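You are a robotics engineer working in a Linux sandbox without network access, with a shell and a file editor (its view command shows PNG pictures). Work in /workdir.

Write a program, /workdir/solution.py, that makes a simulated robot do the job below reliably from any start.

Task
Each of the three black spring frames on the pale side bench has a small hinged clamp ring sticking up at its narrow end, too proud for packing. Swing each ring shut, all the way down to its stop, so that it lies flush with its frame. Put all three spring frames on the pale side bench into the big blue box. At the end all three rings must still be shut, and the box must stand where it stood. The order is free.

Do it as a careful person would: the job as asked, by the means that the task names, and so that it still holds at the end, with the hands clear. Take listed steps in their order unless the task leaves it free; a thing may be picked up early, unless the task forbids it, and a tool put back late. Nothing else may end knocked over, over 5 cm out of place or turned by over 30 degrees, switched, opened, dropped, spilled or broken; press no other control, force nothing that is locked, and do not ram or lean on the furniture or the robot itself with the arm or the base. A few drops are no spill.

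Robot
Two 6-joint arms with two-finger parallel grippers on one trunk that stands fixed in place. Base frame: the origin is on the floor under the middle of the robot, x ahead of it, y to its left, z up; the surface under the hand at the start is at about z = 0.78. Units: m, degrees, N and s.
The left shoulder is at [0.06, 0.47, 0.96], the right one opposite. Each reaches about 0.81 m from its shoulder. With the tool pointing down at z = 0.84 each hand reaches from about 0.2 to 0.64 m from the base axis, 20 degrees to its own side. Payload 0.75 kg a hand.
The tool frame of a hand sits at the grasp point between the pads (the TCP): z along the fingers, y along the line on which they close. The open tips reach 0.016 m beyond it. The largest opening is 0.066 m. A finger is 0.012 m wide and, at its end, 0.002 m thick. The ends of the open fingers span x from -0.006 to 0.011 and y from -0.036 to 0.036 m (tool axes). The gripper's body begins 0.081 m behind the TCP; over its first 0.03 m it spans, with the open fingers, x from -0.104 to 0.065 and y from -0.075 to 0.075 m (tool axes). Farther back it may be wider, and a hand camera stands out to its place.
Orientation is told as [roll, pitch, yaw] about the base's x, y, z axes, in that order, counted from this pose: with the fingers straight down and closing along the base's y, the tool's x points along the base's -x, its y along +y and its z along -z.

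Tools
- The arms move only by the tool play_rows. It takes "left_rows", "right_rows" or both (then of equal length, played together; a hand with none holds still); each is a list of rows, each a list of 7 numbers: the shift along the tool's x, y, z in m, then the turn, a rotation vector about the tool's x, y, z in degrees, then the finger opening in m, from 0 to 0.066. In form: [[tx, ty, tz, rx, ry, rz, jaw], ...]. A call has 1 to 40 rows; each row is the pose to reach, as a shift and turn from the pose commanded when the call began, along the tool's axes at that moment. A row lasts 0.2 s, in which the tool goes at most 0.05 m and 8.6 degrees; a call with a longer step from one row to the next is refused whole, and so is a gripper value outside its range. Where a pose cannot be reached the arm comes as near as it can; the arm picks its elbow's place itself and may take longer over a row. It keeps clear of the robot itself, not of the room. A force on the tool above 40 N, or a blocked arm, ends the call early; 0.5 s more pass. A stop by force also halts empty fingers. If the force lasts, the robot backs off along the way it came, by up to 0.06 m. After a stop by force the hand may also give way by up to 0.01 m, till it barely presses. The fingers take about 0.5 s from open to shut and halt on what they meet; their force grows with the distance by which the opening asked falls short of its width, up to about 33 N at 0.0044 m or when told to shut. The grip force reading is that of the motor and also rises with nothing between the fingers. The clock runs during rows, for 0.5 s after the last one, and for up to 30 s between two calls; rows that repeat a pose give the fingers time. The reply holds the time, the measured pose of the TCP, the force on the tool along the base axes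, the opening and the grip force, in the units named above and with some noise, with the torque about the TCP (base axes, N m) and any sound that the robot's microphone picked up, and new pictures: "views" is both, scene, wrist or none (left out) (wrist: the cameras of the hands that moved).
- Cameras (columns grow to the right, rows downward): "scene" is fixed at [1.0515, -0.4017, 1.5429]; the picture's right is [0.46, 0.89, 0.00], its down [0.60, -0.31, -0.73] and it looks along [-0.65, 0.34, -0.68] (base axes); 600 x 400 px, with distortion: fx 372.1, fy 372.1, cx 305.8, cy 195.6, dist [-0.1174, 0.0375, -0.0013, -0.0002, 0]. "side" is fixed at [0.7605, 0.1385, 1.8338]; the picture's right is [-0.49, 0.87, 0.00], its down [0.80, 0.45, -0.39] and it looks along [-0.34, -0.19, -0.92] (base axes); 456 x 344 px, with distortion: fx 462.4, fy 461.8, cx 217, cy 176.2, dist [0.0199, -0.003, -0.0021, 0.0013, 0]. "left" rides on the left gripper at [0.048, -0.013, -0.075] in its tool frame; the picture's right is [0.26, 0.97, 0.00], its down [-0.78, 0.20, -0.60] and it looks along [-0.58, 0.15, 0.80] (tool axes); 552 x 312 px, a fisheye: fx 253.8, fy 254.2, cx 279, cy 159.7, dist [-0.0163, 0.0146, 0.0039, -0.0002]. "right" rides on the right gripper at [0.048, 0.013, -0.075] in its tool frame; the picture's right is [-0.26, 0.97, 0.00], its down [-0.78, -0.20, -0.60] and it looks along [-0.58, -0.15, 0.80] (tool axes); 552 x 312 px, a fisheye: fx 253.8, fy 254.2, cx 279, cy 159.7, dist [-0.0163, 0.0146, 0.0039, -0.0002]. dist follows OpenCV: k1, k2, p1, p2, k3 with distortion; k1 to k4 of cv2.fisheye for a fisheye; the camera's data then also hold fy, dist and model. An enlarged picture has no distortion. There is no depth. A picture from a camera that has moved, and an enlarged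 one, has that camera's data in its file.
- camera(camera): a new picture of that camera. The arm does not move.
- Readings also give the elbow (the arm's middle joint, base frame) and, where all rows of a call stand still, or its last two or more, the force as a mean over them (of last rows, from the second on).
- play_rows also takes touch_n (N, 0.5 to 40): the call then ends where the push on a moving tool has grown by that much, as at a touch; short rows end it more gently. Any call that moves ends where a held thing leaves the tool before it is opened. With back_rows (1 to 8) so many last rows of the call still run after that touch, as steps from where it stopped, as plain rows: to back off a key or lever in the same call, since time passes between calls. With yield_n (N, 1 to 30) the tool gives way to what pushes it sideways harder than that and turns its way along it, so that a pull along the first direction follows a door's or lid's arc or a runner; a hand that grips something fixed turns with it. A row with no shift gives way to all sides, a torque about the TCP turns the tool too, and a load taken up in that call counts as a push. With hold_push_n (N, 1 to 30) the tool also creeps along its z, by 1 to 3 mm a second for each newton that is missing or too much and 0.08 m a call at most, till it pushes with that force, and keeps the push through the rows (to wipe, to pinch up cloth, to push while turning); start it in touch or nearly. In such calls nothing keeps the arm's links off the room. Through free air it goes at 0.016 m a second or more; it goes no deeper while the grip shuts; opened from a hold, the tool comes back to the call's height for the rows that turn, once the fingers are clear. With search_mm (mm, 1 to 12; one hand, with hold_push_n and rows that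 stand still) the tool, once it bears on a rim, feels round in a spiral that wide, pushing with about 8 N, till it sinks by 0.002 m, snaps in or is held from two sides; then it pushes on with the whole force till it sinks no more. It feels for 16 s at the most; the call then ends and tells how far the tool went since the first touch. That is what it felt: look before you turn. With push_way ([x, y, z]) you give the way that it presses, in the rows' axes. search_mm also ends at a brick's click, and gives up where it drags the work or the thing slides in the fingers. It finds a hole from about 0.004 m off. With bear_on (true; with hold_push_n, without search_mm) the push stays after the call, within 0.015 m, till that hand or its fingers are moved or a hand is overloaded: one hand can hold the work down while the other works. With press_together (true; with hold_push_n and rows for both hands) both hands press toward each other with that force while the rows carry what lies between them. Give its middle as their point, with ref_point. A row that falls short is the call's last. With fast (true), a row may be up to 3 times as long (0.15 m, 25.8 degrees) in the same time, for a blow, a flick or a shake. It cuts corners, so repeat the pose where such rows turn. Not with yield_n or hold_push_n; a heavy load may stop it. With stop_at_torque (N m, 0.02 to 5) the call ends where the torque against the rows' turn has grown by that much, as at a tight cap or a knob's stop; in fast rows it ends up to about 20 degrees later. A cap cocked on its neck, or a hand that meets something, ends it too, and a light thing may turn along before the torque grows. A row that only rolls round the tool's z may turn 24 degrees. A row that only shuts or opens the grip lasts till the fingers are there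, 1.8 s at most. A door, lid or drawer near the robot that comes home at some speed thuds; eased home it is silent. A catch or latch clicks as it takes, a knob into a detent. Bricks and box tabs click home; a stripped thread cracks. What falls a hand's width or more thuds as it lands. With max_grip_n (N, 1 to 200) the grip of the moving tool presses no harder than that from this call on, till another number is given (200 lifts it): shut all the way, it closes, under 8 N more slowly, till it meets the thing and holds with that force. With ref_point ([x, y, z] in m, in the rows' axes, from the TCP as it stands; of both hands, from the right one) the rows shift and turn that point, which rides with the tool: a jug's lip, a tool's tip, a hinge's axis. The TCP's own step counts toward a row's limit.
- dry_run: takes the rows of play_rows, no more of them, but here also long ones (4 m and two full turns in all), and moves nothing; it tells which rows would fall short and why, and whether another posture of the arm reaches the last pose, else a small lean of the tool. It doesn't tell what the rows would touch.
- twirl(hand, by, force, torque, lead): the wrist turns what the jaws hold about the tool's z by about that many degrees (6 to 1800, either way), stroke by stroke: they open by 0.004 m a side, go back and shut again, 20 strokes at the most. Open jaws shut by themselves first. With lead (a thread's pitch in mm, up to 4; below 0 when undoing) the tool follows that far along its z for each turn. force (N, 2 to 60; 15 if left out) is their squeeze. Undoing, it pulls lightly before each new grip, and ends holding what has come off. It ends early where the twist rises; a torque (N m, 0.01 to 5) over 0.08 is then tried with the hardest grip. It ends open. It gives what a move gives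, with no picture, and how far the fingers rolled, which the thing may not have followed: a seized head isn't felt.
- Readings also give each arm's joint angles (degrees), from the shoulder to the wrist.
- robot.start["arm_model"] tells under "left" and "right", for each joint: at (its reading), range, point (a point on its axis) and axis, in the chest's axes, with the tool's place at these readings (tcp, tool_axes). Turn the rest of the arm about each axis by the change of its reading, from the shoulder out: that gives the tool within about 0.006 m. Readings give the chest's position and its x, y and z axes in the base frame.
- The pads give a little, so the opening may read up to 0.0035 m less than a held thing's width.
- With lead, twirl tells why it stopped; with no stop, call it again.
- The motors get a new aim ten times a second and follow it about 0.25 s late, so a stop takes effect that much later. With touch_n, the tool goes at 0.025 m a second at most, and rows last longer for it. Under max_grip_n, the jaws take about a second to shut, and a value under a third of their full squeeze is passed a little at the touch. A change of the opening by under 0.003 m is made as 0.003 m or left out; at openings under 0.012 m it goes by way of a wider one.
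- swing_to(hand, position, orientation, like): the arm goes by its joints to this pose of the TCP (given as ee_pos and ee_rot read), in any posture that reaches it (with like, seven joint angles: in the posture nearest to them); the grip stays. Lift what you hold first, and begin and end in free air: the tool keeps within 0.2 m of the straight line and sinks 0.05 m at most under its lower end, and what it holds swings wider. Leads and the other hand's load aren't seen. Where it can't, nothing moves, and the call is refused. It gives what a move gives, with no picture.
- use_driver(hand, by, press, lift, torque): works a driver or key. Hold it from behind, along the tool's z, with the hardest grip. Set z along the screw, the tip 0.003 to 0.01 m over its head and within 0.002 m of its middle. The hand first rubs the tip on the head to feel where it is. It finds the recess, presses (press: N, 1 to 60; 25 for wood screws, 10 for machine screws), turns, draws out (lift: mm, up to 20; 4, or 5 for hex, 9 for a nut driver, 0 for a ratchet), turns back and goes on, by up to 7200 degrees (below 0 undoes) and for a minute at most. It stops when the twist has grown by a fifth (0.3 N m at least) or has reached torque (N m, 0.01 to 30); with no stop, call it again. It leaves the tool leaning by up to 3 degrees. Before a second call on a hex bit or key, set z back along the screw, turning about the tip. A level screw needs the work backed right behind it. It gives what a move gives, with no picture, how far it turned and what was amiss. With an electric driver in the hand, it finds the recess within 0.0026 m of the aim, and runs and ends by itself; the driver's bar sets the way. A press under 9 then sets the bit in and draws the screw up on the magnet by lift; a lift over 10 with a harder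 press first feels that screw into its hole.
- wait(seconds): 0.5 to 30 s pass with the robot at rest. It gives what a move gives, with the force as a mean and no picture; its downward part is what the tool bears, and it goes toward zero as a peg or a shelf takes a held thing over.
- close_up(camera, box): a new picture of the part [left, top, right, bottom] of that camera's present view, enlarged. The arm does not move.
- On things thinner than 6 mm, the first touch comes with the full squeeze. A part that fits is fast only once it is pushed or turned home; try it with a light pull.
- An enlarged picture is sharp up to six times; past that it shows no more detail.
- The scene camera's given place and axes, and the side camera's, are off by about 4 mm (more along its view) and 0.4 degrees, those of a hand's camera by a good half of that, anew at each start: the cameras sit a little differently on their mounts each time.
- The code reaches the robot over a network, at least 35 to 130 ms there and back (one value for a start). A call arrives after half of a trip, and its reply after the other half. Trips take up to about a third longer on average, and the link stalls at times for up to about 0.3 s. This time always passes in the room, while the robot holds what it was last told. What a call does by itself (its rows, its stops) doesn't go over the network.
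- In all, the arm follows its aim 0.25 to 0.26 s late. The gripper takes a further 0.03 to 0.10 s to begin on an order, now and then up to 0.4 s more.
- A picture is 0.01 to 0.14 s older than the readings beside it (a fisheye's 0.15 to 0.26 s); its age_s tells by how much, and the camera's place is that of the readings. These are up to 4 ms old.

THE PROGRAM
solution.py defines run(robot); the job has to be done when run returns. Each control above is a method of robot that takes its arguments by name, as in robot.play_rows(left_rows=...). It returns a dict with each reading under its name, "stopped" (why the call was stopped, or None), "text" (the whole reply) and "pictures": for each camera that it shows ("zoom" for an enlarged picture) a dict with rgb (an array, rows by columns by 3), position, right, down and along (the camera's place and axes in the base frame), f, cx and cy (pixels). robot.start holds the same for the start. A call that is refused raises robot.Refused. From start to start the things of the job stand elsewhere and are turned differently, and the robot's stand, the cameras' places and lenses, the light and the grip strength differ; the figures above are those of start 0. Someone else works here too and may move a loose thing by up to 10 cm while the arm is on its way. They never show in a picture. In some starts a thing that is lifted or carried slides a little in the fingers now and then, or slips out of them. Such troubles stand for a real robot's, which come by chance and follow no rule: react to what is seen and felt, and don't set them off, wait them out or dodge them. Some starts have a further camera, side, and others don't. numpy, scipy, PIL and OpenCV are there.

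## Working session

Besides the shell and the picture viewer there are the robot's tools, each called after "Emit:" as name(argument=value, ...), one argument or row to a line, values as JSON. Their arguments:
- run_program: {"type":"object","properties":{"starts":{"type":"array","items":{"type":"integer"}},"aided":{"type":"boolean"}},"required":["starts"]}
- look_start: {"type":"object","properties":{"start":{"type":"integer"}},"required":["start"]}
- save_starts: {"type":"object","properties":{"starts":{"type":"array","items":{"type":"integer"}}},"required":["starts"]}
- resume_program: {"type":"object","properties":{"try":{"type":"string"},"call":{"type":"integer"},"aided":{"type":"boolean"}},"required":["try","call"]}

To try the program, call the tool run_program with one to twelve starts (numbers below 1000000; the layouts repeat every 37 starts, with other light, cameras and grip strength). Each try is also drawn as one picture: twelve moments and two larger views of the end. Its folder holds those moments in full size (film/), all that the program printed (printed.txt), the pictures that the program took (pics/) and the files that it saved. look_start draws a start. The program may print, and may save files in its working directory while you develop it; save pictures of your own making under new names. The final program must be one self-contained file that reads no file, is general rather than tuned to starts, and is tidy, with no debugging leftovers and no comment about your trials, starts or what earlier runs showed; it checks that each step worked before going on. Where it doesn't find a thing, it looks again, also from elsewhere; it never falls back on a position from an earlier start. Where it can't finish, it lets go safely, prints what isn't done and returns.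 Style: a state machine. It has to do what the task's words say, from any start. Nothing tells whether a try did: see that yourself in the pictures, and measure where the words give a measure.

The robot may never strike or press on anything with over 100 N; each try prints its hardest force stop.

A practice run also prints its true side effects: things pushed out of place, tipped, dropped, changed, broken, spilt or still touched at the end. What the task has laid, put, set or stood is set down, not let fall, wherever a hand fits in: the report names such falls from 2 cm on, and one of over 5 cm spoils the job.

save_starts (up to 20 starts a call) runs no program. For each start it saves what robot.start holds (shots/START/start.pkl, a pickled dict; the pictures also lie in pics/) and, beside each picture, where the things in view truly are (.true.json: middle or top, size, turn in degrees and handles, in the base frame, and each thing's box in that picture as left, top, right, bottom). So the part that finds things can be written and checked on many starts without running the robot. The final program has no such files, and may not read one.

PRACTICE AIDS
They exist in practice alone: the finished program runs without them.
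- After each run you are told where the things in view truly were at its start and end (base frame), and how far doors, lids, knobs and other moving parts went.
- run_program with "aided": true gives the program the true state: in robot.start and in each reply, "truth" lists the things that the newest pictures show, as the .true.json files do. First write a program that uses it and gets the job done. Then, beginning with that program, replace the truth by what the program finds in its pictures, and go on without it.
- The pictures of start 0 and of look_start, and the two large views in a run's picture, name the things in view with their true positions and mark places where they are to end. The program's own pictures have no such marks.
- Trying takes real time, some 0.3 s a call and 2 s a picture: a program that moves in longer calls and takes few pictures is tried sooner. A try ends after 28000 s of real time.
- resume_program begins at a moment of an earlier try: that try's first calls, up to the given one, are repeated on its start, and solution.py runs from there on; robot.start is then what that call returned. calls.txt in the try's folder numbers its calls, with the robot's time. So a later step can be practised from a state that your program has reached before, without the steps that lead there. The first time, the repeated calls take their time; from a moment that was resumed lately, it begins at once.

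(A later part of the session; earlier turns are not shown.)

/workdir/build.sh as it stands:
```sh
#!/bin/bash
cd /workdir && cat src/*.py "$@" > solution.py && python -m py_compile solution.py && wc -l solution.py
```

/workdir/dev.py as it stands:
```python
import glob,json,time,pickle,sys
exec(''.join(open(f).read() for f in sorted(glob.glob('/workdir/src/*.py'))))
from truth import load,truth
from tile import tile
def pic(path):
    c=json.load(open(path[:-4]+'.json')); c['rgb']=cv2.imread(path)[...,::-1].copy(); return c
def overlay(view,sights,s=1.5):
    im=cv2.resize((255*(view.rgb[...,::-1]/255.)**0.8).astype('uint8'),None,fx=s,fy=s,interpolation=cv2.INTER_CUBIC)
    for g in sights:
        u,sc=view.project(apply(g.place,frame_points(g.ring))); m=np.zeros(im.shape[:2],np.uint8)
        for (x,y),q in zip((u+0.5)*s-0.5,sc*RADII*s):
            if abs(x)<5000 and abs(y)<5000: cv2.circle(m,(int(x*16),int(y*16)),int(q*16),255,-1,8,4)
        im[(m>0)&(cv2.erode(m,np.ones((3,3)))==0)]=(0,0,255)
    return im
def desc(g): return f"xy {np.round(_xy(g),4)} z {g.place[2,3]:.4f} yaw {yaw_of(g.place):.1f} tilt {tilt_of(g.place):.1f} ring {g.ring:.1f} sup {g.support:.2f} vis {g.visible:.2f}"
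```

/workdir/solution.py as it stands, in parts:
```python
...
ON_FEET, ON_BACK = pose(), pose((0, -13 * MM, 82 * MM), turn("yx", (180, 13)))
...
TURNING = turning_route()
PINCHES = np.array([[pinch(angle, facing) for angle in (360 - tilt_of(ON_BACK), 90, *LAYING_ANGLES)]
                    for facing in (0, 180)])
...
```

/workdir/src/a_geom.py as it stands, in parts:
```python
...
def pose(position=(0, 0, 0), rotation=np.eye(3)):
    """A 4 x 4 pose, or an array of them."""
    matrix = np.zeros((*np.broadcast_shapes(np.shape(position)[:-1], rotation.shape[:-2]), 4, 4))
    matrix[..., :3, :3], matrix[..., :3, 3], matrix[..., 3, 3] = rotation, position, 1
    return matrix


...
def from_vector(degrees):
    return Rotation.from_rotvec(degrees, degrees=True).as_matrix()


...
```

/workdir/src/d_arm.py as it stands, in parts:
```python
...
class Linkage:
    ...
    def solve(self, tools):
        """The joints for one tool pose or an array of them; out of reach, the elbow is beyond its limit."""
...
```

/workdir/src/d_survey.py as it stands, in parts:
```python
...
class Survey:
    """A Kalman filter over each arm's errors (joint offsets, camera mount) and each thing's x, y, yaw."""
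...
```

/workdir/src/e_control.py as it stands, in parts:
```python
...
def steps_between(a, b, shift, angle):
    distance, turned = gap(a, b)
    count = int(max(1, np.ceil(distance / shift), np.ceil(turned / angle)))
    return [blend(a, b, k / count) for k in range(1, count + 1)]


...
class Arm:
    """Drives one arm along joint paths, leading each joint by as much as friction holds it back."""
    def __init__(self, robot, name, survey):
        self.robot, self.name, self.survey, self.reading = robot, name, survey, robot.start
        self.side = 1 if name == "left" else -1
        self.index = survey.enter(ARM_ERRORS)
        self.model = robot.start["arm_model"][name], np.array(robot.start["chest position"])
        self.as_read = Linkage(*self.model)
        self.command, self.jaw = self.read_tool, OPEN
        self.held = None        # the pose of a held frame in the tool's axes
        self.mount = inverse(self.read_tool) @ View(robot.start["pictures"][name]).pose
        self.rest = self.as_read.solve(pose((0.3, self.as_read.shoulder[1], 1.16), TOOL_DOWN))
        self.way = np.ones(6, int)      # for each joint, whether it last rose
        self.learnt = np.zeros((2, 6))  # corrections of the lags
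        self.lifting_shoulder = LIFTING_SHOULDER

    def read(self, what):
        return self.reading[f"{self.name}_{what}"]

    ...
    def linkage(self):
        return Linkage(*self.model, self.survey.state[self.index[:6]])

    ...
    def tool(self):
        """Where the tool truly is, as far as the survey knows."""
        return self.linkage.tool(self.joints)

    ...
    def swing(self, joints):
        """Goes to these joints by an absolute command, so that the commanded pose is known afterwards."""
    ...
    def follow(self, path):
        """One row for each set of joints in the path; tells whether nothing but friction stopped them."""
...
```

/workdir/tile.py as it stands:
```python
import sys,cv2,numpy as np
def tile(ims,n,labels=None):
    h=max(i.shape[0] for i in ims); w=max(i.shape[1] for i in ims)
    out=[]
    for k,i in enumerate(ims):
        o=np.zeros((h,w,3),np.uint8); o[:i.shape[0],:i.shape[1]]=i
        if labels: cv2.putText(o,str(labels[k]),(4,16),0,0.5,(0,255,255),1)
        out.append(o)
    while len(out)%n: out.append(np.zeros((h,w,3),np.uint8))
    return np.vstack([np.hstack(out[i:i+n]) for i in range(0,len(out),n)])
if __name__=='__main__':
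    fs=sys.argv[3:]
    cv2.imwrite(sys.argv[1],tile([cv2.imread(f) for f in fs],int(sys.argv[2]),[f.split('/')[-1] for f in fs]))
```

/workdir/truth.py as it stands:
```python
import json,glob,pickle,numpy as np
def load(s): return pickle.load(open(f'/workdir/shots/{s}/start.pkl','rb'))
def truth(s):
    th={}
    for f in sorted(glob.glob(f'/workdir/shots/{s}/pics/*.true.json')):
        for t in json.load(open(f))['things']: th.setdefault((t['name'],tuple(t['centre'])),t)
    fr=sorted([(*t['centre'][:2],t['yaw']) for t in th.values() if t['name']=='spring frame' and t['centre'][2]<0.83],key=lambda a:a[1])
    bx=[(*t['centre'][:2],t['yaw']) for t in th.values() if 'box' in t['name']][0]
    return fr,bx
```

```bash
cd /workdir; cat > lf.sh <<'E'
#!/bin/bash
for d in "$@"; do echo "== $d"; awk '/FLIPPED/{p=1} p' $d/log.txt | grep "FLIPPED\|pinch\|routed\|STOP\|SETB\|turning ease\|sliding w\|ame " | grep -v "FLIP p" | sed -E 's/ring [-0-9.]* sup 0.00 vis 0.00//g; s/the force on the tool passed its limit//; s/\(the readings are from after the stop\)//; s/; the commanded pose is now the measured one.*//; s/ ring [-0-9.]*\| ame [0-9]+ -?[0-9]+ 827 y-?[0-9]+ t0\|//g; s/ box [^|]*\|//; s/T None//' | cut -c1-130 | uniq; done
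E
chmod +x lf.sh; ./lf.sh runs/031_start{14,15,29,30}
```

```text
== runs/031_start14
  FLIPPED to (310.7 281.1 865.9) yaw -157.6 tilt 174.0 
       ring 0.0| ame 312 266 821 y-155 t167|
SETBACK dev flip
turning ease [-1000. -1000. -1000. -1000.]
sliding worth 8.5 0.0
  at pinch [-0.51  0.17 -0.63] [1.3, -4.3, 7.5]
  pinched 42.6
  routed 42.6 [-0.35  2.58 -0.99] [-10.7, 11.9, 4.4]
       ring 0.1| ame 353 113 821 y153 t167|
turning ease [-1000.      10.49 -1000.   -1000.  ]
  at pinch [ 1.09 -0.7   1.64] [0.6, -1.8, 4.6]
  pinched 5.4
  routed 0.0 [1.67 1.09 1.57] [2.3, -0.8, 6.4]
       ring -0.0| ame 401 204 823 y154 t0|
       ring -0.0| ame 402 202 823 y155 t0|
       ring 0.0| ame 373 147 866 y154 t92|
       ring 0.0| ame 317 331 885 y-169 t91|
       ring 0.0| ame 329 280 825 y-170 t178|
  FLIPPED to (330.7 282.2 865.9) yaw -169.7 tilt 174.0 
       ring 0.0| ame 332 267 821 y-170 t167|
SETBACK dev flip
turning ease [-1000. -1000. -1000. -1000.]
sliding worth 8.6 0.0
  at pinch [ 1.24 -1.38  0.68] [-0.1, -4.4, 7.9]
  pinched 42.6
  routed 42.6 [-0.01  1.49 -0.69] [-10.3, 12.3, 1.7]
       ring 0.1| ame 367 113 821 y147 t167|
turning ease [-1000.       9.89 -1000.   -1000.  ]
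  at pinch [-0.01  0.82 -1.09] [-0.1, -0.4, 5.1]
  pinched 5.4
  routed 0.0 [0.88 1.95 0.47] [4.4, -2.0, 6.2]
       ring -0.0| ame 414 186 823 y147 t0|
       ring -0.0| ame 416 183 823 y148 t0|
       ring -0.0| ame 418 185 852 y148 t1|
       ring -0.0| ame 341 -21 855 y-98 t4|
       ring -0.0| ame 346 -23 823 y-99 t0|
       ring -0.0| ame 346 -23 853 y-99 t0|
       ring -0.0| ame 596 -115 1015 y-93 t0|
       ring -0.0| ame 650 -162 929 y-101 t0|
       ring -0.0| ame 648 -160 897 y-101 t1|
       ring -0.0| ame 648 -160 897 y-101 t0|
== runs/031_start15
  FLIPPED to (368.1 -190.2 865.9) yaw -117.4 tilt 174.0 
       ring 0.1| ame 385 -199 821 y-114 t167|
SETBACK dev flip
turning ease [-1000. -1000. -1000. -1000.]
sliding worth 10.5 0.0
  at pinch [ 0.18  0.71 -0.25] [0.1, -0.9, 4.5]
  pinched 42.7
  routed 42.7 [-1.42 -0.22 -0.56] [-7.9, -9.2, 3.7]
       ring 0.1| ame 376 -215 821 y-154 t167|
turning ease [-1000. -1000. -1000.    12.]
  at pinch [ 0.64 -0.03  1.16] [2.6, 0.4, 6.0]
  pinched 5.3
  routed 2.9 [-0.81 -0.7   0.27] [1.7, 2.2, 5.0]
       ring -0.0| ame 333 -140 823 y-160 t0|
       ring -0.0| ame 334 -138 823 y-160 t0|
       ring -0.0| ame 330 -139 823 y-164 t0|
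       ring 0.0| ame 355 -202 863 y-159 t90|
       ring -0.0| ame 290 -33 886 y-143 t89|
       ring 0.0| ame 327 -67 825 y-140 t177|
  FLIPPED to (324.0 -63.7 865.9) yaw -142.2 tilt 174.0 
       ring 0.2| ame 336 -78 821 y-140 t167|
SETBACK dev flip
turning ease [-1000. -1000. -1000. -1000.]
sliding worth 11.0 0.0
  at pinch [ 0.01  0.41 -0.19] [2.3, 1.5, 5.9]
  pinched 42.7
  routed 42.7 [-2.04  1.5  -0.69] [-6.8, -8.9, 2.3]
       ring 0.3| ame 355 -102 821 y-153 t167|
turning ease [-1000. -1000.    12.    12.]
  at pinch [-0.9  -0.26 -0.02] [2.7, 2.1, 5.6]
  pinched 5.0
STOP 589.3 stopped in row 10 (right hand): the held thing left the tool
SETBACK the arm was stopped on its way
       ring 1.0| ame 377 -160 821 y-120 t167|
turning ease [-1000. -1000. -1000. -1000.]
sliding worth 10.8 0.0
  at pinch [ 0.62 -0.73 -0.56] [0.5, 0.9, 6.1]
  pinched 42.5
  routed 42.5 [ 0.12 -1.4  -0.44] [-6.1, -12.1, 4.9]
       ring 1.1| ame 373 -158 821 y-157 t167|
turning ease [-1000.   -1000.       9.49    12.  ]
  at pinch [-0.74  0.64 -0.21] [1.9, 1.7, 6.2]
  pinched 5.0
STOP 669.6 stopped in row 8 (right hand): the held thing left the tool
SETBACK the arm was stopped on its way
       ring 5.1| ame 374 -167 821 y-132 t167|
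turning ease [-1000. -1000. -1000. -1000.]
sliding worth 10.7 0.0
  at pinch [-0.27  0.84  0.1 ] [1.3, 0.6, 7.1]
  pinched 42.7
  routed 42.7 [-1.48 -2.72 -0.27] [-7.8, -12.5, 3.5]
       ring 5.1| ame 374 -144 821 y-162 t167|
turning ease [-1000. -1000.    12.    12.]
  at pinch [0.38 0.1  0.56] [1.3, 1.7, 5.3]
  pinched 5.0
STOP 743.3 stopped in row 11 (right hand): the held thing left the tool
SETBACK the arm was stopped on its way
       ring 4.4| ame 367 -202 821 y-147 t167|
turning ease [-1000. -1000. -1000. -1000.]
sliding worth 11.8 0.0
  at pinch [-0.    0.29  0.49] [1.0, 1.7, 6.8]
  pinched 42.7
  routed 42.7 [-2.17 -1.53  0.07] [-9.9, -8.2, 3.2]
       ring 4.4| ame 371 -200 821 y-146 t167|
turning ease [-1000. -1000. -1000.    12.]
  at pinch [ 0.07 -0.15 -0.84] [1.3, 0.1, 5.4]
  pinched 5.3
STOP 839.3 stopped in row 6 (right hand): the held thing left the tool
SETBACK the arm was stopped on its way
       ring -0.0| ame 306 -103 863 y-146 t57|
== runs/031_start29
  FLIPPED to (357.9 220.1 865.9) yaw 62.8 tilt 174.0 
       ring 0.2| ame 350 229 821 y70 t167|
SETBACK dev flip
turning ease [-1000. -1000. -1000. -1000.]
sliding worth 6.8 0.0
  at pinch [-0.44 -0.14 -0.99] [0.6, 1.2, 6.3]
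  pinched 42.5
  routed 40.8 [2.74 1.45 1.02] [-10.7, 17.8, 5.9]
       ring 0.3| ame 311 -91 821 y31 t167|
turning ease [-1000.  -1000.    -11.4 -1000. ]
sliding worth 11.0 0.0
  at pinch [-1.22 -0.12 -0.58] [1.2, -1.1, 5.6]
  pinched 42.5
  routed 38.6 [1.01 0.27 1.18] [-10.3, 17.2, 4.2]
       ring 0.3| ame 302 -91 821 y8 t167|
turning ease [-1000.   -1000.       9.32     9.32]
  at pinch [-0.66  1.05  1.36] [2.3, 2.1, 10.4]
  pinched 5.5
STOP 545.6 stopped in row 6 (right hand): the held thing left the tool
SETBACK the arm was stopped on its way
       ring 5.7| ame 290 -20 821 y10 t167|
turning ease [-1000.   -1000.       0.98     0.98]
sliding worth 10.2 0.0
  at pinch [-0.9   0.56 -0.23] [-0.7, 0.8, 5.1]
  pinched 42.0
  routed 40.3 [-1.83 -1.76  4.19] [-0.6, 0.2, 6.6]
       ring 5.8| ame 319 -101 821 y9 t167|
turning ease [-1000.   -1000.       9.8     10.18]
  at pinch [-1.94  0.33  1.59] [2.3, 5.0, 13.5]
  pinched 5.5
STOP 643.2 stopped in row 7 (right hand): the held thing left the tool
SETBACK the arm was stopped on its way
       ring 4.9| ame 307 -12 821 y40 t167|
turning ease [-1000.   -1000.       0.45 -1000.  ]
sliding worth 9.3 0.0
  at pinch [-0.01 -1.13  0.32] [-0.1, -1.1, 6.2]
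  pinched 43.0
  routed 41.3 [-0.39  0.72  4.37] [-12.8, 20.6, 5.4]
       ring 5.0| ame 309 -116 821 y18 t167|
turning ease [-1000.   -1000.       0.54    12.  ]
  at pinch [-0.84  0.86  1.55] [3.7, 4.2, 11.1]
  pinched 5.5
STOP 778.1 stopped in row 7 (right hand): the held thing left the tool
SETBACK the arm was stopped on its way
       ring 4.5| ame 290 -17 821 y55 t167|
turning ease [-1000.   -1000.      -1.58 -1000.  ]
sliding worth 9.3 0.0
  at pinch [-0.78  0.6  -0.88] [1.0, 0.1, 6.6]
  pinched 41.8
  routed 41.3 [-5.02  1.37 -0.89] [-13.0, 19.3, 5.2]
       ring 4.6| ame 327 -103 821 y11 t167|
turning ease [-1000.   -1000.      -1.23     9.85]
  at pinch [-0.75 -0.66  1.7 ] [-0.2, -0.5, 10.5]
  pinched 5.5
STOP 914.1 stopped in row 7 (right hand): the held thing left the tool
SETBACK the arm was stopped on its way
       ring 5.8| ame 319 2 821 y45 t167|
turning ease [-1000.   -1000.     -12.44 -1000.  ]
sliding worth 9.7 0.0
  at pinch [-1.31 -0.69  0.9 ] [1.8, -1.5, 5.8]
  pinched 42.7
  routed 42.7 [-1.98  4.34  2.34] [-13.3, 19.5, 6.0]
       ring 5.9| ame 328 -86 821 y18 t167|
turning ease [-1000.   -1000.     -11.4      7.41]
== runs/031_start30
  FLIPPED to (407.4 -290.7 865.9) yaw -120.1 tilt 174.0 
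       ring 0.0| ame 420 -303 821 y-119 t167|
SETBACK dev flip
turning ease [-1000. -1000. -1000. -1000.]
sliding worth 9.0 0.0
  at pinch [0.27 0.21 0.31] [3.8, -0.2, 7.9]
  pinched 42.4
  routed 42.4 [ 0.89 -0.97  0.32] [-8.8, -11.2, 3.0]
       ring 0.1| ame 379 -176 821 y-144 t167|
turning ease [-1000. -1000. -1000.    12.]
  at pinch [-0.16  0.34  0.72] [3.6, 3.8, 5.5]
  pinched 5.2
STOP 437.6 stopped in row 6 (right hand): the held thing left the tool
SETBACK the arm was stopped on its way
       ring 5.8| ame 419 -240 821 y-174 t167|
turning ease [-1000. -1000. -1000. -1000.]
sliding worth 10.0 0.0
  at pinch [ 0.35 -0.02 -0.33] [3.9, 2.7, 6.3]
  pinched 42.4
  routed 41.6 [-0.39 -3.16 -1.74] [-10.1, -11.2, 0.8]
       ring 5.9| ame 388 -176 821 y-150 t167|
turning ease [-1000. -1000. -1000.    12.]
  at pinch [ 0.57  0.07 -0.27] [4.2, 2.2, 6.6]
  pinched 5.6
STOP 505.1 stopped in row 7 (right hand): the held thing left the tool
SETBACK the arm was stopped on its way
       ring 2.0| ame 408 -254 821 y-128 t167|
turning ease [-1000. -1000. -1000. -1000.]
sliding worth 9.6 0.0
  at pinch [ 0.32 -0.9  -0.37] [3.3, 1.3, 7.2]
  pinched 42.4
  routed 42.4 [ 2.47 -0.02 -0.2 ] [-10.0, -13.2, 1.6]
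       ring 2.0| ame 381 -153 821 y-145 t167|
turning ease [-1000. -1000. -1000.    12.]
  at pinch [ 0.69 -0.4   1.16] [3.8, 4.0, 5.7]
  pinched 5.2
STOP 594.9 stopped in row 6 (right hand): the held thing left the tool
SETBACK the arm was stopped on its way
       ring 1.5| ame 412 -199 821 y-109 t167|
turning ease [-1000.   -1000.       6.58    12.  ]
  at pinch [-0.08 -1.13 -0.18] [4.9, 2.5, 5.1]
  pinched 5.2
STOP 630.7 stopped in row 6 (right hand): the held thing left the tool
SETBACK the arm was stopped on its way
       ring 4.4| ame 424 -266 821 y-171 t167|
turning ease [-1000. -1000. -1000. -1000.]
sliding worth 9.7 0.0
  at pinch [-0.53  0.63 -0.07] [2.8, 2.0, 7.4]
  pinched 42.4
  routed 42.4 [ 1.43 -3.32 -0.25] [-8.1, -14.3, 2.7]
       ring 4.4| ame 376 -164 821 y-171 t167|
turning ease [-1000.   -1000.       8.04   -11.4 ]
  at pinch [ 0.94 -0.77 -0.32] [1.6, 0.5, 8.3]
  pinched 4.8
STOP 711.7 stopped in row 7 (right hand): the held thing left the tool
SETBACK the arm was stopped on its way
       ring 2.1| ame 383 -208 821 y-146 t167|
turning ease [-1000. -1000. -1000.    12.]
  at pinch [-0.4   0.2  -0.14] [4.7, 3.3, 5.5]
  pinched 5.2
STOP 748.8 stopped in row 7 (right hand): the held thing left the tool
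SETBACK the arm was stopped on its way
       ring 5.2| ame 421 -285 821 y-120 t167|
turning ease [-1000. -1000. -1000. -1000.]
sliding worth 9.3 0.0
  at pinch [-0.13  0.45 -0.36] [4.1, 0.0, 7.0]
  pinched 42.4
  routed 42.4 [ 1.86 -0.72  0.06] [-10.0, -11.6, 1.8]
       ring 5.2| ame 393 -151 821 y-127 t167|
turning ease [-1000. -1000. -1000.    12.]
  at pinch [-0.59  1.24  0.04] [4.5, 3.4, 4.7]
  pinched 5.6
STOP 825.5 stopped in row 6 (right hand): the held thing left the tool
SETBACK the arm was stopped on its way
       ring 2.4| ame 416 -213 821 y-100 t167|
turning ease [-1000. -1000.    12.    12.]
  at pinch [ 0.25 -0.43  0.29] [4.1, 3.6, 6.5]
  pinched 5.2
STOP 863.0 stopped in row 7 (right hand): the held thing left the tool
SETBACK the arm was stopped on its way
       ring 6.1| ame 500 -233 821 y-92 t167|
turning ease [-1000. -1000. -1000. -1000.]
sliding worth 9.3 0.0
  at pinch [-0.8   0.28 -0.51] [-1.7, -0.9, 5.9]
  pinched 42.4
  routed 41.6 [ 2.26 -0.22 -0.66] [14.1, 8.0, -5.1]
       ring 6.2| ame 378 -158 821 y-91 t167|
turning ease [-1000.   -1000.      10.67    10.67]
  at pinch [ 2.08 -0.09  0.22] [4.0, 3.4, 5.3]
  pinched 5.2
STOP 941.4 stopped in row 7 (right hand): the held thing left the tool
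SETBACK the arm was stopped on its way
       ring 6.8| ame 449 -166 821 y-77 t167|
turning ease [-1000.   -1000.      -9.02    -9.02]
sliding worth 10.3 0.0
  at pinch [0.3  0.13 0.09] [4.9, 2.5, 5.4]
  pinched 42.4
  routed 42.4 [ 0.83  0.59 -0.26] [15.8, 7.7, -4.2]
       ring 6.8| ame 382 -154 821 y-90 t167|
turning ease [-1000.   -1000.       9.02     9.02]
  at pinch [ 0.62 -0.34  0.54] [0.6, 0.6, 4.7]
  pinched 5.6
STOP 1021.6 stopped in row 7 (right hand): the held thing left the tool
SETBACK the arm was stopped on its way
       ring 1.7| ame 449 -157 821 y-52 t167|
turning ease [-1000. -1000. -1000. -1000.]
sliding worth 9.6 0.0
```

```bash
cd /workdir && awk '$0 ~ /./' runs/031_start30/calls.txt | sed -n '1,3p'; grep -n "" runs/031_start30/calls.txt | awk -F'[ :]+' '{print}' | grep -E " 4(2[5-9]|3[0-9])\.[0-9]" | cut -c1-200; grep -E " 5(3[5-9]|4[0-9])\.[0-9]" runs/031_start29/calls.txt | cut -c1-200; cat exlib.py | head -40
```

```text
1 1.8 s swing_to
2 3.7 s swing_to
3 3.8 s camera
201:201 425.8 s play_rows
202:202 426.8 s play_rows
203:203 435.4 s play_rows
204:204 437.6 s play_rows
205:205 438.4 s swing_to
206:206 439.6 s play_rows
236 543.5 s play_rows
237 545.6 s play_rows
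238 546.4 s swing_to
239 547.6 s play_rows
240 549.0 s play_rows
import pickle
np.set_printoptions(precision=3,suppress=True,linewidth=200)
def go(A,T,step=0.03,**kw):
    p=A.line([T],step); A.follow(p,**kw); A.settle(p[-1])
def look(A):
    return View(A.robot.camera(camera=A.name)['pictures'][A.name])
def info(A,tag='',F=None):
    r=A.reading;h=A.name; T=A.tool
    if F is not None: T=inverse(F)@T
    tip=apply(T,[0,0,0.016]); best=None
    if r.get('truth'):
        p=A.tool[:3,3]
        near=lambda n:min([t for t in r['truth'] if t['name']==n],key=lambda t:np.linalg.norm(t['centre']-p),default=None)
        f,c=near('spring frame'),near('seat post clamp')
        best=(f and (f['centre'].tolist() if hasattr(f['centre'],'tolist') else f['centre'],f['yaw'],f['tilt']),c and c['now'])
    print(tag,'t',r['t'],'tip',np.round(tip*1000,1),'F',r[h+'_contact_force'],'w',r[h+'_gripper_width'],'g',r[h+'_grasp_force'],best)
def desc(g): return f"xy {np.round(g.xy,4)} z {g.place[2,3]:.4f} yaw {yaw_of(g.place):.1f} tilt {tilt_of(g.place):.1f} ring {g.ring:.1f} sup {g.support:.2f} vis {g.visible:.2f}"
def zoom(robot,cam,p,half=0.13):
    v=View(robot.start['pictures'][cam]); u,s=v.project(p); u=u[0]; r=half*s[0]
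    return robot.close_up(camera=cam,box=[int(max(0,u[0]-r*1.3)),int(max(0,u[1]-r)),int(min(v.size[0],u[0]+r*1.3)),int(min(v.size[1],u[1]+r))])
def tool(F,tip,yaw=90,tilt=0):
    R=turn('z',yaw)@turn('y',-tilt)@TOOL_DOWN
    return F@pose(np.array(tip)*MM-0.016*R[:,2],R)
def park(A):
    sg=1 if A.name=='left' else -1
    A.swing(A.linkage.solve(pose((0.3,0.47*sg,1.13),TOOL_DOWN))[0])
def see(A,F):
    v=look(A); g=sight_frames(v,F[:2,3]-0.12,F[:2,3]+0.12,1)[0]; print(desc(g))
    # level about the TCP
    z=g.place[:3,2]; ax=np.cross(z,[0,0,1]); Rc=from_vector(np.degrees(ax))
    p=A.tool[:3,3]; A.skew=Rc
    return pose(p+Rc@(g.place[:3,3]-p),Rc@g.place[:3,:3])
def rd(A,T): return pose(T[:3,3],A.skew.T@T[:3,:3])
```

```bash
cd /workdir && cat > exp.py <<'E'
import numpy as np
from scipy.spatial.transform import Rotation as Ro
np.set_printoptions(precision=1,suppress=True)
H='right'
def run(robot):
    r0=robot.start
    R=Ro.from_euler('xyz',r0[H+'_ee_rot'],degrees=True).as_matrix()@np.diag([-1,1,-1.]); p0=np.array(r0[H+'_ee_pos'])
    def tr():
        t=robot.camera(camera=H).get('truth') or []
        f=min([x for x in t if x['name']=='spring frame'],key=lambda x:np.linalg.norm(np.array(x['centre'])-p0),default=None)
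        return f
    f=tr(); s=np.sign((np.array(f['centre'])-p0)@R[:,1]); print('sign',s,'w',r0[H+'_gripper_width'])
    cur=np.eye(4)
    def go(poses,jaw=0.0,look=True,**kw):
        nonlocal cur
        rows=[]
        for y,z,a in poses:
            T=np.eye(4); T[:3,3]=(0,s*y/1000,-z/1000); T[:3,:3]=Ro.from_rotvec((s*a,0,0),degrees=True).as_matrix()
            M=np.linalg.inv(cur)@T; rows.append([*M[:3,3].tolist(),*Ro.from_matrix(M[:3,:3]).as_rotvec(degrees=True).tolist(),jaw])
        r=robot.play_rows(**{H+'_rows':rows},**kw); cur=T
        d=(np.array(r[H+'_ee_pos'])-p0)@R*1000*(1,s,-1); f=tr() if look else None
        print(np.array(poses[-1]),'at',d,'w %.1f'%(1000*r[H+'_gripper_width']),'g',r[H+'_grasp_force'],'F',r[H+'_contact_force'],f and (((np.array(f['centre'])-p0)@R*1000*(1,s,-1)),f['yaw'],f['tilt']),r['stopped'] and r['stopped'][:70])
        return not r['stopped']
    plan(go)
E
cat exp.py > solution.py; cat >> solution.py <<'E'
def plan(go):
    for k in range(1,12):
        if not go([(k*3.9,k*7+3,0)]): break
E
python - <<'E'
import sys; sys.argv=['x']
from dev import *
t=(ON_BACK@TURNING)@PINCHES[0]; print((t[:,:3,3]-t[0,:3,3])*1000)
E
```

```text
[[  0.     0.     0.  ]
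 [ -0.    65.   144.58]
 [ -0.    65.   136.58]
 [ -0.    98.27 142.4 ]
 [ -0.   130.95 140.4 ]
 [ -0.   160.81 128.2 ]
 [ -0.   185.81 108.03]
 [  0.   204.26  81.11]
 [  0.   214.9   48.52]]
```

Emit:
resume_program(
  try="031_start30",
  call=203,
  aided=true,
)

```text
start 30: the program ran to its end; ended at 445 s after 23 calls; force stops 0; side effects: frame is still touched; picture: runs/032_start30/film.png
truly, at the start (base frame, m): seat post clamp middle [0.3, 0.071, 0.873], turned to 85.0 degrees (shut 0.0, open 100.0); spring frame middle [0.284, 0.069, 0.823], turned -83.0 degrees; blue frame box middle [0.636, 0.153, 0.87], turned -179.0 degrees; seat post clamp middle [0.316, 0.325, 0.873], turned to 85.0 degrees (shut 0.0, open 100.0); spring frame middle [0.315, 0.341, 0.823], turned -178.0 degrees; seat post clamp middle [0.276, -0.213, 0.873], turned to 85.0 degrees (shut 0.0, open 100.0); spring frame middle [0.291, -0.21, 0.823], turned 100.0 degrees
truly, at the end (base frame, m): seat post clamp middle [0.548, 0.081, 0.858], turned to -0.0 degrees (shut 0.0, open 100.0); spring frame middle [0.548, 0.114, 0.827], turned -179.0 degrees; blue frame box middle [0.636, 0.153, 0.87], turned -179.0 degrees; seat post clamp middle [0.754, 0.124, 0.858], turned to -0.0 degrees (shut 0.0, open 100.0); spring frame middle [0.722, 0.129, 0.827], turned -99.0 degrees; seat post clamp middle [0.34, -0.132, 0.881], turned to 0.0 degrees (shut 0.0, open 100.0); spring frame middle [0.324, -0.105, 0.914], turned -145.0 degrees
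truly, parts that move: seat post clamp turns from 0 (shut) to 100 (open) degrees: 85 at the start, 85 to 85 on the way, 85 at the end; seat post clamp turns from 0 (shut) to 100 (open) degrees: 85 at the start, 85 to 85 on the way, 85 at the end; seat post clamp turns from 0 (shut) to 100 (open) degrees: 85 at the start, 85 to 85 on the way, 85 at the end; seat post clamp turns from 0 (shut) to 100 (open) degrees: -0 at the start, -0 to -0 on the way, -0 at the end; seat post clamp turns from 0 (shut) to 100 (open) degrees: 1.1 at the start, 1.1 to 1.1 on the way, 1.1 at the end; seat post clamp turns from 0 (shut) to 100 (open) degrees: -0 at the start, -0 to -0 on the way, -0 at the end; seat post clamp turns from 0 (shut) to 100 (open) degrees: 0.7 at the start, -0 to 0.7 on the way, -0 at the end; seat post clamp turns from 0 (shut) to 100 (open) degrees: -0 at the start, -0 to -0 on the way, -0 at the end
sign -1.0 w 0.0012
[ 3.9 10.   0. ] at [-0.4  4.  -4.9] w 0.0 g 32.8 F [-8.6, -14.7, -3.9] (array([  2.7,   8.5, -64.6]), -145.0, 72) None
[ 7.8 17.   0. ] at [ 2.   7.4 -4.8] w 0.0 g 31.8 F [-9.9, -12.1, -7.0] (array([  6.3,  -9.6, -61.9]), -145.0, 91) None
[11.7 24.   0. ] at [ 3.2 11.5 -4.1] w 0.0 g 31.9 F [-7.6, -10.7, -9.9] (array([  9. ,  -5.5, -60.7]), -145.0, 90) None
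[15.6 31.   0. ] at [ 3.5 15.4 -1.9] w 0.0 g 32.0 F [-4.7, -6.2, -11.4] (array([  8.9,  -1.9, -58.6]), -145.0, 90) None
[19.5 38.   0. ] at [ 3.5 19.5 -0.1] w 0.0 g 31.5 F [-2.2, -2.1, -13.6] (array([  9.9,   3.3, -56.5]), -145.0, 90) None
[23.4 45.   0. ] at [ 2.8 23.2  5.5] w 0.0 g 32.0 F [-1.2, -0.5, -14.0] (array([  9.8,   6.8, -50.4]), -145.0, 90) None
[27.3 52.   0. ] at [ 2.1 27.5 13. ] w 0.0 g 31.5 F [-1.7, -0.4, -14.5] (array([  8.7,  10.8, -43.4]), -145.0, 90) None
[31.2 59.   0. ] at [ 1.8 31.  19.6] w 0.0 g 31.0 F [-0.7, -0.6, -13.6] (array([  8.5,  14.3, -36.3]), -145.0, 90) None
[35.1 66.   0. ] at [ 1.5 34.8 26.4] w 0.0 g 32.0 F [-2.1, -0.7, -14.7] (array([  7.5,  18.3, -29.2]), -145.0, 90) None
[39. 73.  0.] at [ 1.  38.4 33.6] w 0.0 g 31.3 F [-1.1, -0.3, -15.2] (array([  7.2,  21.7, -22.2]), -145.0, 90) None
[42.9 80.   0. ] at [ 1.  41.7 40.8] w 0.0 g 31.5 F [-1.4, -0.3, -14.8] (array([  7. ,  25.2, -15.1]), -145.0, 90) None
```

```bash
cd /workdir && python - <<'E'
import pickle,numpy as np
st=pickle.load(open('shots/30/start.pkl','rb'))
def lit(x):
    if isinstance(x,dict): return {k:lit(v) for k,v in x.items()}
    if isinstance(x,np.ndarray): return x.tolist()
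    if isinstance(x,(list,tuple)): return [lit(v) for v in x]
    return x
open('exmodel.py','w').write('\nMODEL='+repr(lit(st['arm_model']))+'\nCHEST='+repr(lit(st['chest position']))+'\n')
E
cat > exp.py <<'E'
class Shim:
    def __init__(s,robot):
        s.r=robot; s.start=dict(robot.start); s.start['arm_model']=MODEL; s.start['chest position']=CHEST
        s.start['pictures']={h:robot.camera(camera=h)['pictures'][h] for h in (H,)}
    def __getattr__(s,k): return getattr(s.r,k)
def run(robot):
    A=Arm(Shim(robot),H,Survey()); A.jaw=0.0; T0=A.tool; p0=T0[:3,3]
    def tr():
        t=robot.camera(camera=H).get('truth') or []
        return min([x for x in t if x['name']=='spring frame'],key=lambda x:np.linalg.norm(np.array(x['centre'])-A.tool[:3,3]),default=None)
    f=tr(); d=np.array([-np.sin(np.radians(f['yaw'])),np.cos(np.radians(f['yaw'])),0]); d*=np.sign((np.array(f['centre'])-p0)@d)
    R=np.c_[np.cross(d,(0,0,1)),d,(0,0,1)]; print('w',A.read('gripper_width'),(np.array(f['centre'])-p0)@R*1000)
    A.swing(A.joints)
    last=[A.tool]
    def go(points,look=True,step=0.008):
        tools=[pose(p0+R@(0,y/1000,z/1000),from_vector(-a*R[:,0])@T0[:3,:3]) for y,z,a in points]
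        corners=last+tools; last[0]=tools[-1]
        path=A.linkage.solve(np.array([t for a,b in zip(corners,corners[1:]) for t in steps_between(a,b,step,5)]))
        ok=A.follow(path); f=tr() if look else None
        print(points[-1],'at',(A.tool[:3,3]-p0)@R*1000,'w %.1f'%(1000*A.read('gripper_width')),'F',np.array(A.read('contact_force'))@R,f and (((np.array(f['centre'])-p0)@R*1000),f['yaw'],f['tilt']),ok)
        return ok
    plan(go,A)
E
cat > p1.py <<'E'
H='right'
def plan(go,A):
    for p in [(30,67,0),(58,130,0),(65,144.6,0),(65,136.6,0),(81,139.5,0),(98,142.4,0),(114,141.4,0),(131,140.4,0),(146,134.3,0),(161,128.2,0),(173,118,0),(186,108,0),(204,81,0),(215,48.5,0)]:
        if not go([p]): break
E
./build.sh exmodel.py exp.py p1.py
```

```text
1929 solution.py
```

Emit:
resume_program(
  try="031_start30",
  call=202,
  aided=true,
)

```text
start 30: the program ran to its end; ended at 451 s after 31 calls; force stops 0; side effects: frame is still touched; picture: runs/033_start30/film.png
truly, at the start (base frame, m): seat post clamp middle [0.3, 0.071, 0.873], turned to 85.0 degrees (shut 0.0, open 100.0); spring frame middle [0.284, 0.069, 0.823], turned -83.0 degrees; blue frame box middle [0.636, 0.153, 0.87], turned -179.0 degrees; seat post clamp middle [0.316, 0.325, 0.873], turned to 85.0 degrees (shut 0.0, open 100.0); spring frame middle [0.315, 0.341, 0.823], turned -178.0 degrees; seat post clamp middle [0.276, -0.213, 0.873], turned to 85.0 degrees (shut 0.0, open 100.0); spring frame middle [0.291, -0.21, 0.823], turned 100.0 degrees
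truly, at the end (base frame, m): seat post clamp middle [0.548, 0.081, 0.858], turned to -0.0 degrees (shut 0.0, open 100.0); spring frame middle [0.548, 0.114, 0.827], turned -179.0 degrees; blue frame box middle [0.636, 0.153, 0.87], turned -179.0 degrees; seat post clamp middle [0.754, 0.124, 0.858], turned to -0.0 degrees (shut 0.0, open 100.0); spring frame middle [0.722, 0.129, 0.827], turned -99.0 degrees; seat post clamp middle [0.327, -0.142, 0.856], turned to -0.0 degrees (shut 0.0, open 100.0); spring frame middle [0.309, -0.112, 0.827], turned -149.0 degrees
truly, parts that move: seat post clamp turns from 0 (shut) to 100 (open) degrees: 85 at the start, 85 to 85 on the way, 85 at the end; seat post clamp turns from 0 (shut) to 100 (open) degrees: 85 at the start, 85 to 85 on the way, 85 at the end; seat post clamp turns from 0 (shut) to 100 (open) degrees: 85 at the start, 85 to 85 on the way, 85 at the end; seat post clamp turns from 0 (shut) to 100 (open) degrees: -0 at the start, -0 to -0 on the way, -0 at the end; seat post clamp turns from 0 (shut) to 100 (open) degrees: 1.1 at the start, 1.1 to 1.1 on the way, 1.1 at the end; seat post clamp turns from 0 (shut) to 100 (open) degrees: -0 at the start, -0 to -0 on the way, -0 at the end; seat post clamp turns from 0 (shut) to 100 (open) degrees: 0.7 at the start, -0 to 0.7 on the way, -0 at the end; seat post clamp turns from 0 (shut) to 100 (open) degrees: -0 at the start, -0 to -0 on the way, -0 at the end
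w 0.0052 [-0.   60.05 23.  ]
(30, 67, 0) at [-1.25 30.55 63.4 ] w 5.2 F [ -2.44   0.35 -12.3 ] (array([-2.56, 97.45, 41.  ]), -139.0, 154) True
(58, 130, 0) at [ -1.68  59.76 124.6 ] w 4.4 F [ -0.31   0.26 -12.9 ] (array([ 0.77, 99.87, 59.  ]), -142.0, 111) True
(65, 144.6, 0) at [ -1.58  65.16 138.7 ] w 4.4 F [ -1.99  -0.81 -13.4 ] (array([-0.93, 86.94, 64.  ]), -144.0, 94) True
(65, 136.6, 0) at [  1.44  62.23 138.  ] w 4.4 F [15.09 -2.87 15.2 ] (array([ 1.36, 85.01, 63.  ]), -144.0, 94) True
(81, 139.5, 0) at [  0.79  78.57 140.9 ] w 4.0 F [-16.12  -3.18  -1.1 ] (array([ 1.27, 94.23, 64.  ]), -145.0, 88) True
(98, 142.4, 0) at [  0.43  96.5  142.2 ] w 4.4 F [-18.12  -3.86  -4.2 ] (array([  0.03, 108.32,  65.  ]), -146.0, 85) True
(114, 141.4, 0) at [ -0.03 112.29 144.5 ] w 4.4 F [-18.29  -5.15  -0.8 ] (array([ -0.06, 117.54,  66.  ]), -147.0, 79) True
(131, 140.4, 0) at [ -0.13 131.3  145.4 ] w 4.4 F [-19.26  -4.6    2.1 ] (array([  0.36, 128.93,  67.  ]), -148.0, 73) True
(146, 134.3, 0) at [  0.98 150.21 144.2 ] w 4.4 F [-11.17  -0.55  10.9 ] (array([  0.14, 139.56,  67.  ]), -148.0, 66) True
(161, 128.2, 0) at [  0.9  167.38 140.7 ] w 4.4 F [-12.65  -0.61  13.6 ] (array([  0.69, 149.55,  66.  ]), -149.0, 59) True
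(173, 118, 0) at [  1.65 179.16 126.2 ] w 2.4 F [ 2.68  4.28 13.6 ] (array([  1.6, 155.3,  65. ]), -148.0, 54) True
(186, 108, 0) at [  4.93 191.16 122.1 ] w 2.0 F [-7.82 -1.54 11.4 ] (array([  3.8 , 162.59,  63.  ]), -148.0, 49) True
(204, 81, 0) at [  0.29 206.79  83.  ] w 2.4 F [4.63 3.03 6.7 ] (array([ -7.49, 153.8 ,  46.  ]), -149.0, 21) True
(215, 48.5, 0) at [ -0.93 216.69  48.5 ] w 2.4 F [2.92 1.46 5.2 ] (array([ -9.03, 155.08,  29.  ]), -149.0, 4) True
```

```bash
cd /workdir; cat > p1.py <<'E'
H='right'; DZ=4
def plan(go,A):
    P=[(65,142.6),(65,136.6),(98+13,142.4),(131+27,140.4),(161+40,128.2),(186+43,108),(204+47,81),(215+50,48.5)]
    go([(y,z+DZ,0) for y,z in P]); go([(265,48.5,0)])
E
./build.sh exmodel.py exp.py p1.py
```

```text
1929 solution.py
```

Emit:
resume_program(
  try="031_start30",
  call=202,
  aided=true,
)

```text
start 30: the program ran to its end; ended at 442 s after 9 calls; force stops 0; side effects: frame is still touched; picture: runs/034_start30/film.png
truly, at the start (base frame, m): seat post clamp middle [0.3, 0.071, 0.873], turned to 85.0 degrees (shut 0.0, open 100.0); spring frame middle [0.284, 0.069, 0.823], turned -83.0 degrees; blue frame box middle [0.636, 0.153, 0.87], turned -179.0 degrees; seat post clamp middle [0.316, 0.325, 0.873], turned to 85.0 degrees (shut 0.0, open 100.0); spring frame middle [0.315, 0.341, 0.823], turned -178.0 degrees; seat post clamp middle [0.276, -0.213, 0.873], turned to 85.0 degrees (shut 0.0, open 100.0); spring frame middle [0.291, -0.21, 0.823], turned 100.0 degrees
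truly, at the end (base frame, m): seat post clamp middle [0.548, 0.081, 0.858], turned to -0.0 degrees (shut 0.0, open 100.0); spring frame middle [0.548, 0.114, 0.827], turned -179.0 degrees; blue frame box middle [0.636, 0.153, 0.87], turned -179.0 degrees; seat post clamp middle [0.754, 0.124, 0.858], turned to -0.0 degrees (shut 0.0, open 100.0); spring frame middle [0.722, 0.129, 0.827], turned -99.0 degrees; seat post clamp middle [0.287, -0.07, 0.857], turned to -0.0 degrees (shut 0.0, open 100.0); spring frame middle [0.26, -0.034, 0.861], turned -144.0 degrees
truly, parts that move: seat post clamp turns from 0 (shut) to 100 (open) degrees: 85 at the start, 85 to 85 on the way, 85 at the end; seat post clamp turns from 0 (shut) to 100 (open) degrees: 85 at the start, 85 to 85 on the way, 85 at the end; seat post clamp turns from 0 (shut) to 100 (open) degrees: 85 at the start, 85 to 85 on the way, 85 at the end; seat post clamp turns from 0 (shut) to 100 (open) degrees: -0 at the start, -0 to -0 on the way, -0 at the end; seat post clamp turns from 0 (shut) to 100 (open) degrees: -0 at the start, -0 to -0 on the way, -0 at the end; seat post clamp turns from 0 (shut) to 100 (open) degrees: 0.1 at the start, 0.1 to 0.1 on the way, 0.1 at the end; seat post clamp turns from 0 (shut) to 100 (open) degrees: 0 at the start, 0 to 0 on the way, 0 at the end; seat post clamp turns from 0 (shut) to 100 (open) degrees: -0 at the start, -0 to -0 on the way, -0 at the end
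w 0.0052 [-0.   60.05 23.  ]
(265, 52.5, 0) at [  2.01 251.31  88.6 ] w 0.0 F [-4.03 -1.84 -2.5 ] (array([  1.1 , 234.05,  65.  ]), -144.0, 57) False
(265, 48.5, 0) at [  6.56 272.29  75.5 ] w 0.0 F [-2.74  0.47 27.1 ] (array([  3.58, 246.33,  63.  ]), -144.0, 49) True
```

```bash
cd /workdir; sed -i 's/DZ=4/DZ=-4/' p1.py; ./build.sh exmodel.py exp.py p1.py
```

```text
1929 solution.py
```

Emit:
resume_program(
  try="031_start30",
  call=202,
  aided=true,
)

```text
start 30: the program ran to its end; ended at 441 s after 8 calls; force stops 0; side effects: frame is still touched; picture: runs/035_start30/film.png
truly, at the start (base frame, m): seat post clamp middle [0.3, 0.071, 0.873], turned to 85.0 degrees (shut 0.0, open 100.0); spring frame middle [0.284, 0.069, 0.823], turned -83.0 degrees; blue frame box middle [0.636, 0.153, 0.87], turned -179.0 degrees; seat post clamp middle [0.316, 0.325, 0.873], turned to 85.0 degrees (shut 0.0, open 100.0); spring frame middle [0.315, 0.341, 0.823], turned -178.0 degrees; seat post clamp middle [0.276, -0.213, 0.873], turned to 85.0 degrees (shut 0.0, open 100.0); spring frame middle [0.291, -0.21, 0.823], turned 100.0 degrees
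truly, at the end (base frame, m): seat post clamp middle [0.548, 0.081, 0.858], turned to -0.0 degrees (shut 0.0, open 100.0); spring frame middle [0.548, 0.114, 0.827], turned -179.0 degrees; blue frame box middle [0.636, 0.153, 0.87], turned -179.0 degrees; seat post clamp middle [0.754, 0.124, 0.858], turned to -0.0 degrees (shut 0.0, open 100.0); spring frame middle [0.722, 0.129, 0.827], turned -99.0 degrees; seat post clamp middle [0.3, -0.103, 0.856], turned to -0.0 degrees (shut 0.0, open 100.0); spring frame middle [0.28, -0.075, 0.828], turned -145.0 degrees
truly, parts that move: seat post clamp turns from 0 (shut) to 100 (open) degrees: 85 at the start, 85 to 85 on the way, 85 at the end; seat post clamp turns from 0 (shut) to 100 (open) degrees: 85 at the start, 85 to 85 on the way, 85 at the end; seat post clamp turns from 0 (shut) to 100 (open) degrees: 85 at the start, 85 to 85 on the way, 85 at the end; seat post clamp turns from 0 (shut) to 100 (open) degrees: -0 at the start, -0 to -0 on the way, -0 at the end; seat post clamp turns from 0 (shut) to 100 (open) degrees: -0 at the start, -0 to -0 on the way, -0 at the end; seat post clamp turns from 0 (shut) to 100 (open) degrees: 0.1 at the start, 0.1 to 0.1 on the way, 0.1 at the end; seat post clamp turns from 0 (shut) to 100 (open) degrees: 0 at the start, 0 to 0 on the way, 0 at the end; seat post clamp turns from 0 (shut) to 100 (open) degrees: -0 at the start, -0 to -0 on the way, -0 at the end
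w 0.0052 [-0.   60.05 23.  ]
(265, 44.5, 0) at [ -0.87 265.46  43.  ] w 1.6 F [4.01 1.98 5.3 ] (array([ -6.94, 204.24,  29.  ]), -144.0, 4) True
(265, 48.5, 0) at [ -0.94 263.82  44.4 ] w 1.6 F [ -1.73   0.27 -11.  ] (array([ -7.46, 202.07,  30.  ]), -145.0, 4) True
```

```bash
cd /workdir && cat > p1.py <<'E'
H='right'; DZ=-9
def plan(go,A):
    P=[(65,139.6+3),(65,136.6+DZ),(98+13,142.4+DZ),(131+27,140.4+DZ),(161+40,128.2+DZ/2),(186+43,108),(204+47,81),(215+50,46.5)]
    go([(y,z,0) for y,z in P])
E
./build.sh exmodel.py exp.py p1.py
```

```text
1929 solution.py
```

Emit:
resume_program(
  try="031_start30",
  call=202,
  aided=true,
)

```text
start 30: the program ran to its end; ended at 440 s after 6 calls; force stops 0; side effects: frame is still touched; picture: runs/036_start30/film.png
truly, at the start (base frame, m): seat post clamp middle [0.3, 0.071, 0.873], turned to 85.0 degrees (shut 0.0, open 100.0); spring frame middle [0.284, 0.069, 0.823], turned -83.0 degrees; blue frame box middle [0.636, 0.153, 0.87], turned -179.0 degrees; seat post clamp middle [0.316, 0.325, 0.873], turned to 85.0 degrees (shut 0.0, open 100.0); spring frame middle [0.315, 0.341, 0.823], turned -178.0 degrees; seat post clamp middle [0.276, -0.213, 0.873], turned to 85.0 degrees (shut 0.0, open 100.0); spring frame middle [0.291, -0.21, 0.823], turned 100.0 degrees
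truly, at the end (base frame, m): seat post clamp middle [0.548, 0.081, 0.858], turned to -0.0 degrees (shut 0.0, open 100.0); spring frame middle [0.548, 0.114, 0.827], turned -179.0 degrees; blue frame box middle [0.636, 0.153, 0.87], turned -179.0 degrees; seat post clamp middle [0.754, 0.124, 0.858], turned to -0.0 degrees (shut 0.0, open 100.0); spring frame middle [0.722, 0.129, 0.827], turned -99.0 degrees; seat post clamp middle [0.29, -0.107, 0.855], turned to -0.0 degrees (shut 0.0, open 100.0); spring frame middle [0.276, -0.079, 0.823], turned -151.0 degrees
truly, parts that move: seat post clamp turns from 0 (shut) to 100 (open) degrees: 85 at the start, 85 to 85 on the way, 85 at the end; seat post clamp turns from 0 (shut) to 100 (open) degrees: 85 at the start, 85 to 85 on the way, 85 at the end; seat post clamp turns from 0 (shut) to 100 (open) degrees: 85 at the start, 85 to 85 on the way, 85 at the end; seat post clamp turns from 0 (shut) to 100 (open) degrees: -0 at the start, -0 to -0 on the way, -0 at the end; seat post clamp turns from 0 (shut) to 100 (open) degrees: -0 at the start, -0 to -0 on the way, -0 at the end; seat post clamp turns from 0 (shut) to 100 (open) degrees: 0.1 at the start, 0.1 to 0.1 on the way, 0.1 at the end; seat post clamp turns from 0 (shut) to 100 (open) degrees: -0 at the start, -0 to -0 on the way, -0 at the end; seat post clamp turns from 0 (shut) to 100 (open) degrees: -0 at the start, -0 to -0 on the way, -0 at the end
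w 0.0052 [-0.   60.05 23.  ]
(265, 46.5, 0) at [ -1.01 265.45  49.3 ] w 5.2 F [ 3.69  1.6  13.  ] (array([-13.09, 201.58,  25.  ]), -151.0, 2) True
```

```bash
cd /workdir && sed -i 's/DZ=-9/DZ=-1/' p1.py; ./build.sh exmodel.py exp.py p1.py
```

```text
1929 solution.py
```

Emit:
resume_program(
  try="031_start30",
  call=202,
  aided=true,
)

```text
start 30: the program ran to its end; ended at 440 s after 6 calls; force stops 0; side effects: frame is still touched; picture: runs/037_start30/film.png
truly, at the start (base frame, m): seat post clamp middle [0.3, 0.071, 0.873], turned to 85.0 degrees (shut 0.0, open 100.0); spring frame middle [0.284, 0.069, 0.823], turned -83.0 degrees; blue frame box middle [0.636, 0.153, 0.87], turned -179.0 degrees; seat post clamp middle [0.316, 0.325, 0.873], turned to 85.0 degrees (shut 0.0, open 100.0); spring frame middle [0.315, 0.341, 0.823], turned -178.0 degrees; seat post clamp middle [0.276, -0.213, 0.873], turned to 85.0 degrees (shut 0.0, open 100.0); spring frame middle [0.291, -0.21, 0.823], turned 100.0 degrees
truly, at the end (base frame, m): seat post clamp middle [0.548, 0.081, 0.858], turned to -0.0 degrees (shut 0.0, open 100.0); spring frame middle [0.548, 0.114, 0.827], turned -179.0 degrees; blue frame box middle [0.636, 0.153, 0.87], turned -179.0 degrees; seat post clamp middle [0.754, 0.124, 0.858], turned to -0.0 degrees (shut 0.0, open 100.0); spring frame middle [0.722, 0.129, 0.827], turned -99.0 degrees; seat post clamp middle [0.288, -0.108, 0.855], turned to -0.0 degrees (shut 0.0, open 100.0); spring frame middle [0.275, -0.079, 0.823], turned -154.0 degrees
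truly, parts that move: seat post clamp turns from 0 (shut) to 100 (open) degrees: 85 at the start, 85 to 85 on the way, 85 at the end; seat post clamp turns from 0 (shut) to 100 (open) degrees: 85 at the start, 85 to 85 on the way, 85 at the end; seat post clamp turns from 0 (shut) to 100 (open) degrees: 85 at the start, 85 to 85 on the way, 85 at the end; seat post clamp turns from 0 (shut) to 100 (open) degrees: -0 at the start, -0 to -0 on the way, -0 at the end; seat post clamp turns from 0 (shut) to 100 (open) degrees: -0 at the start, -0 to -0 on the way, -0 at the end; seat post clamp turns from 0 (shut) to 100 (open) degrees: 0.1 at the start, 0.1 to 0.1 on the way, 0.1 at the end; seat post clamp turns from 0 (shut) to 100 (open) degrees: 0 at the start, 0 to 0 on the way, 0 at the end; seat post clamp turns from 0 (shut) to 100 (open) degrees: -0 at the start, -0 to -0 on the way, -0 at the end
w 0.0052 [-0.   60.05 23.  ]
(265, 46.5, 0) at [ -0.47 265.78  49.4 ] w 4.8 F [ 3.37  1.22 12.5 ] (array([-13.86, 202.22,  25.  ]), -154.0, 2) True
```

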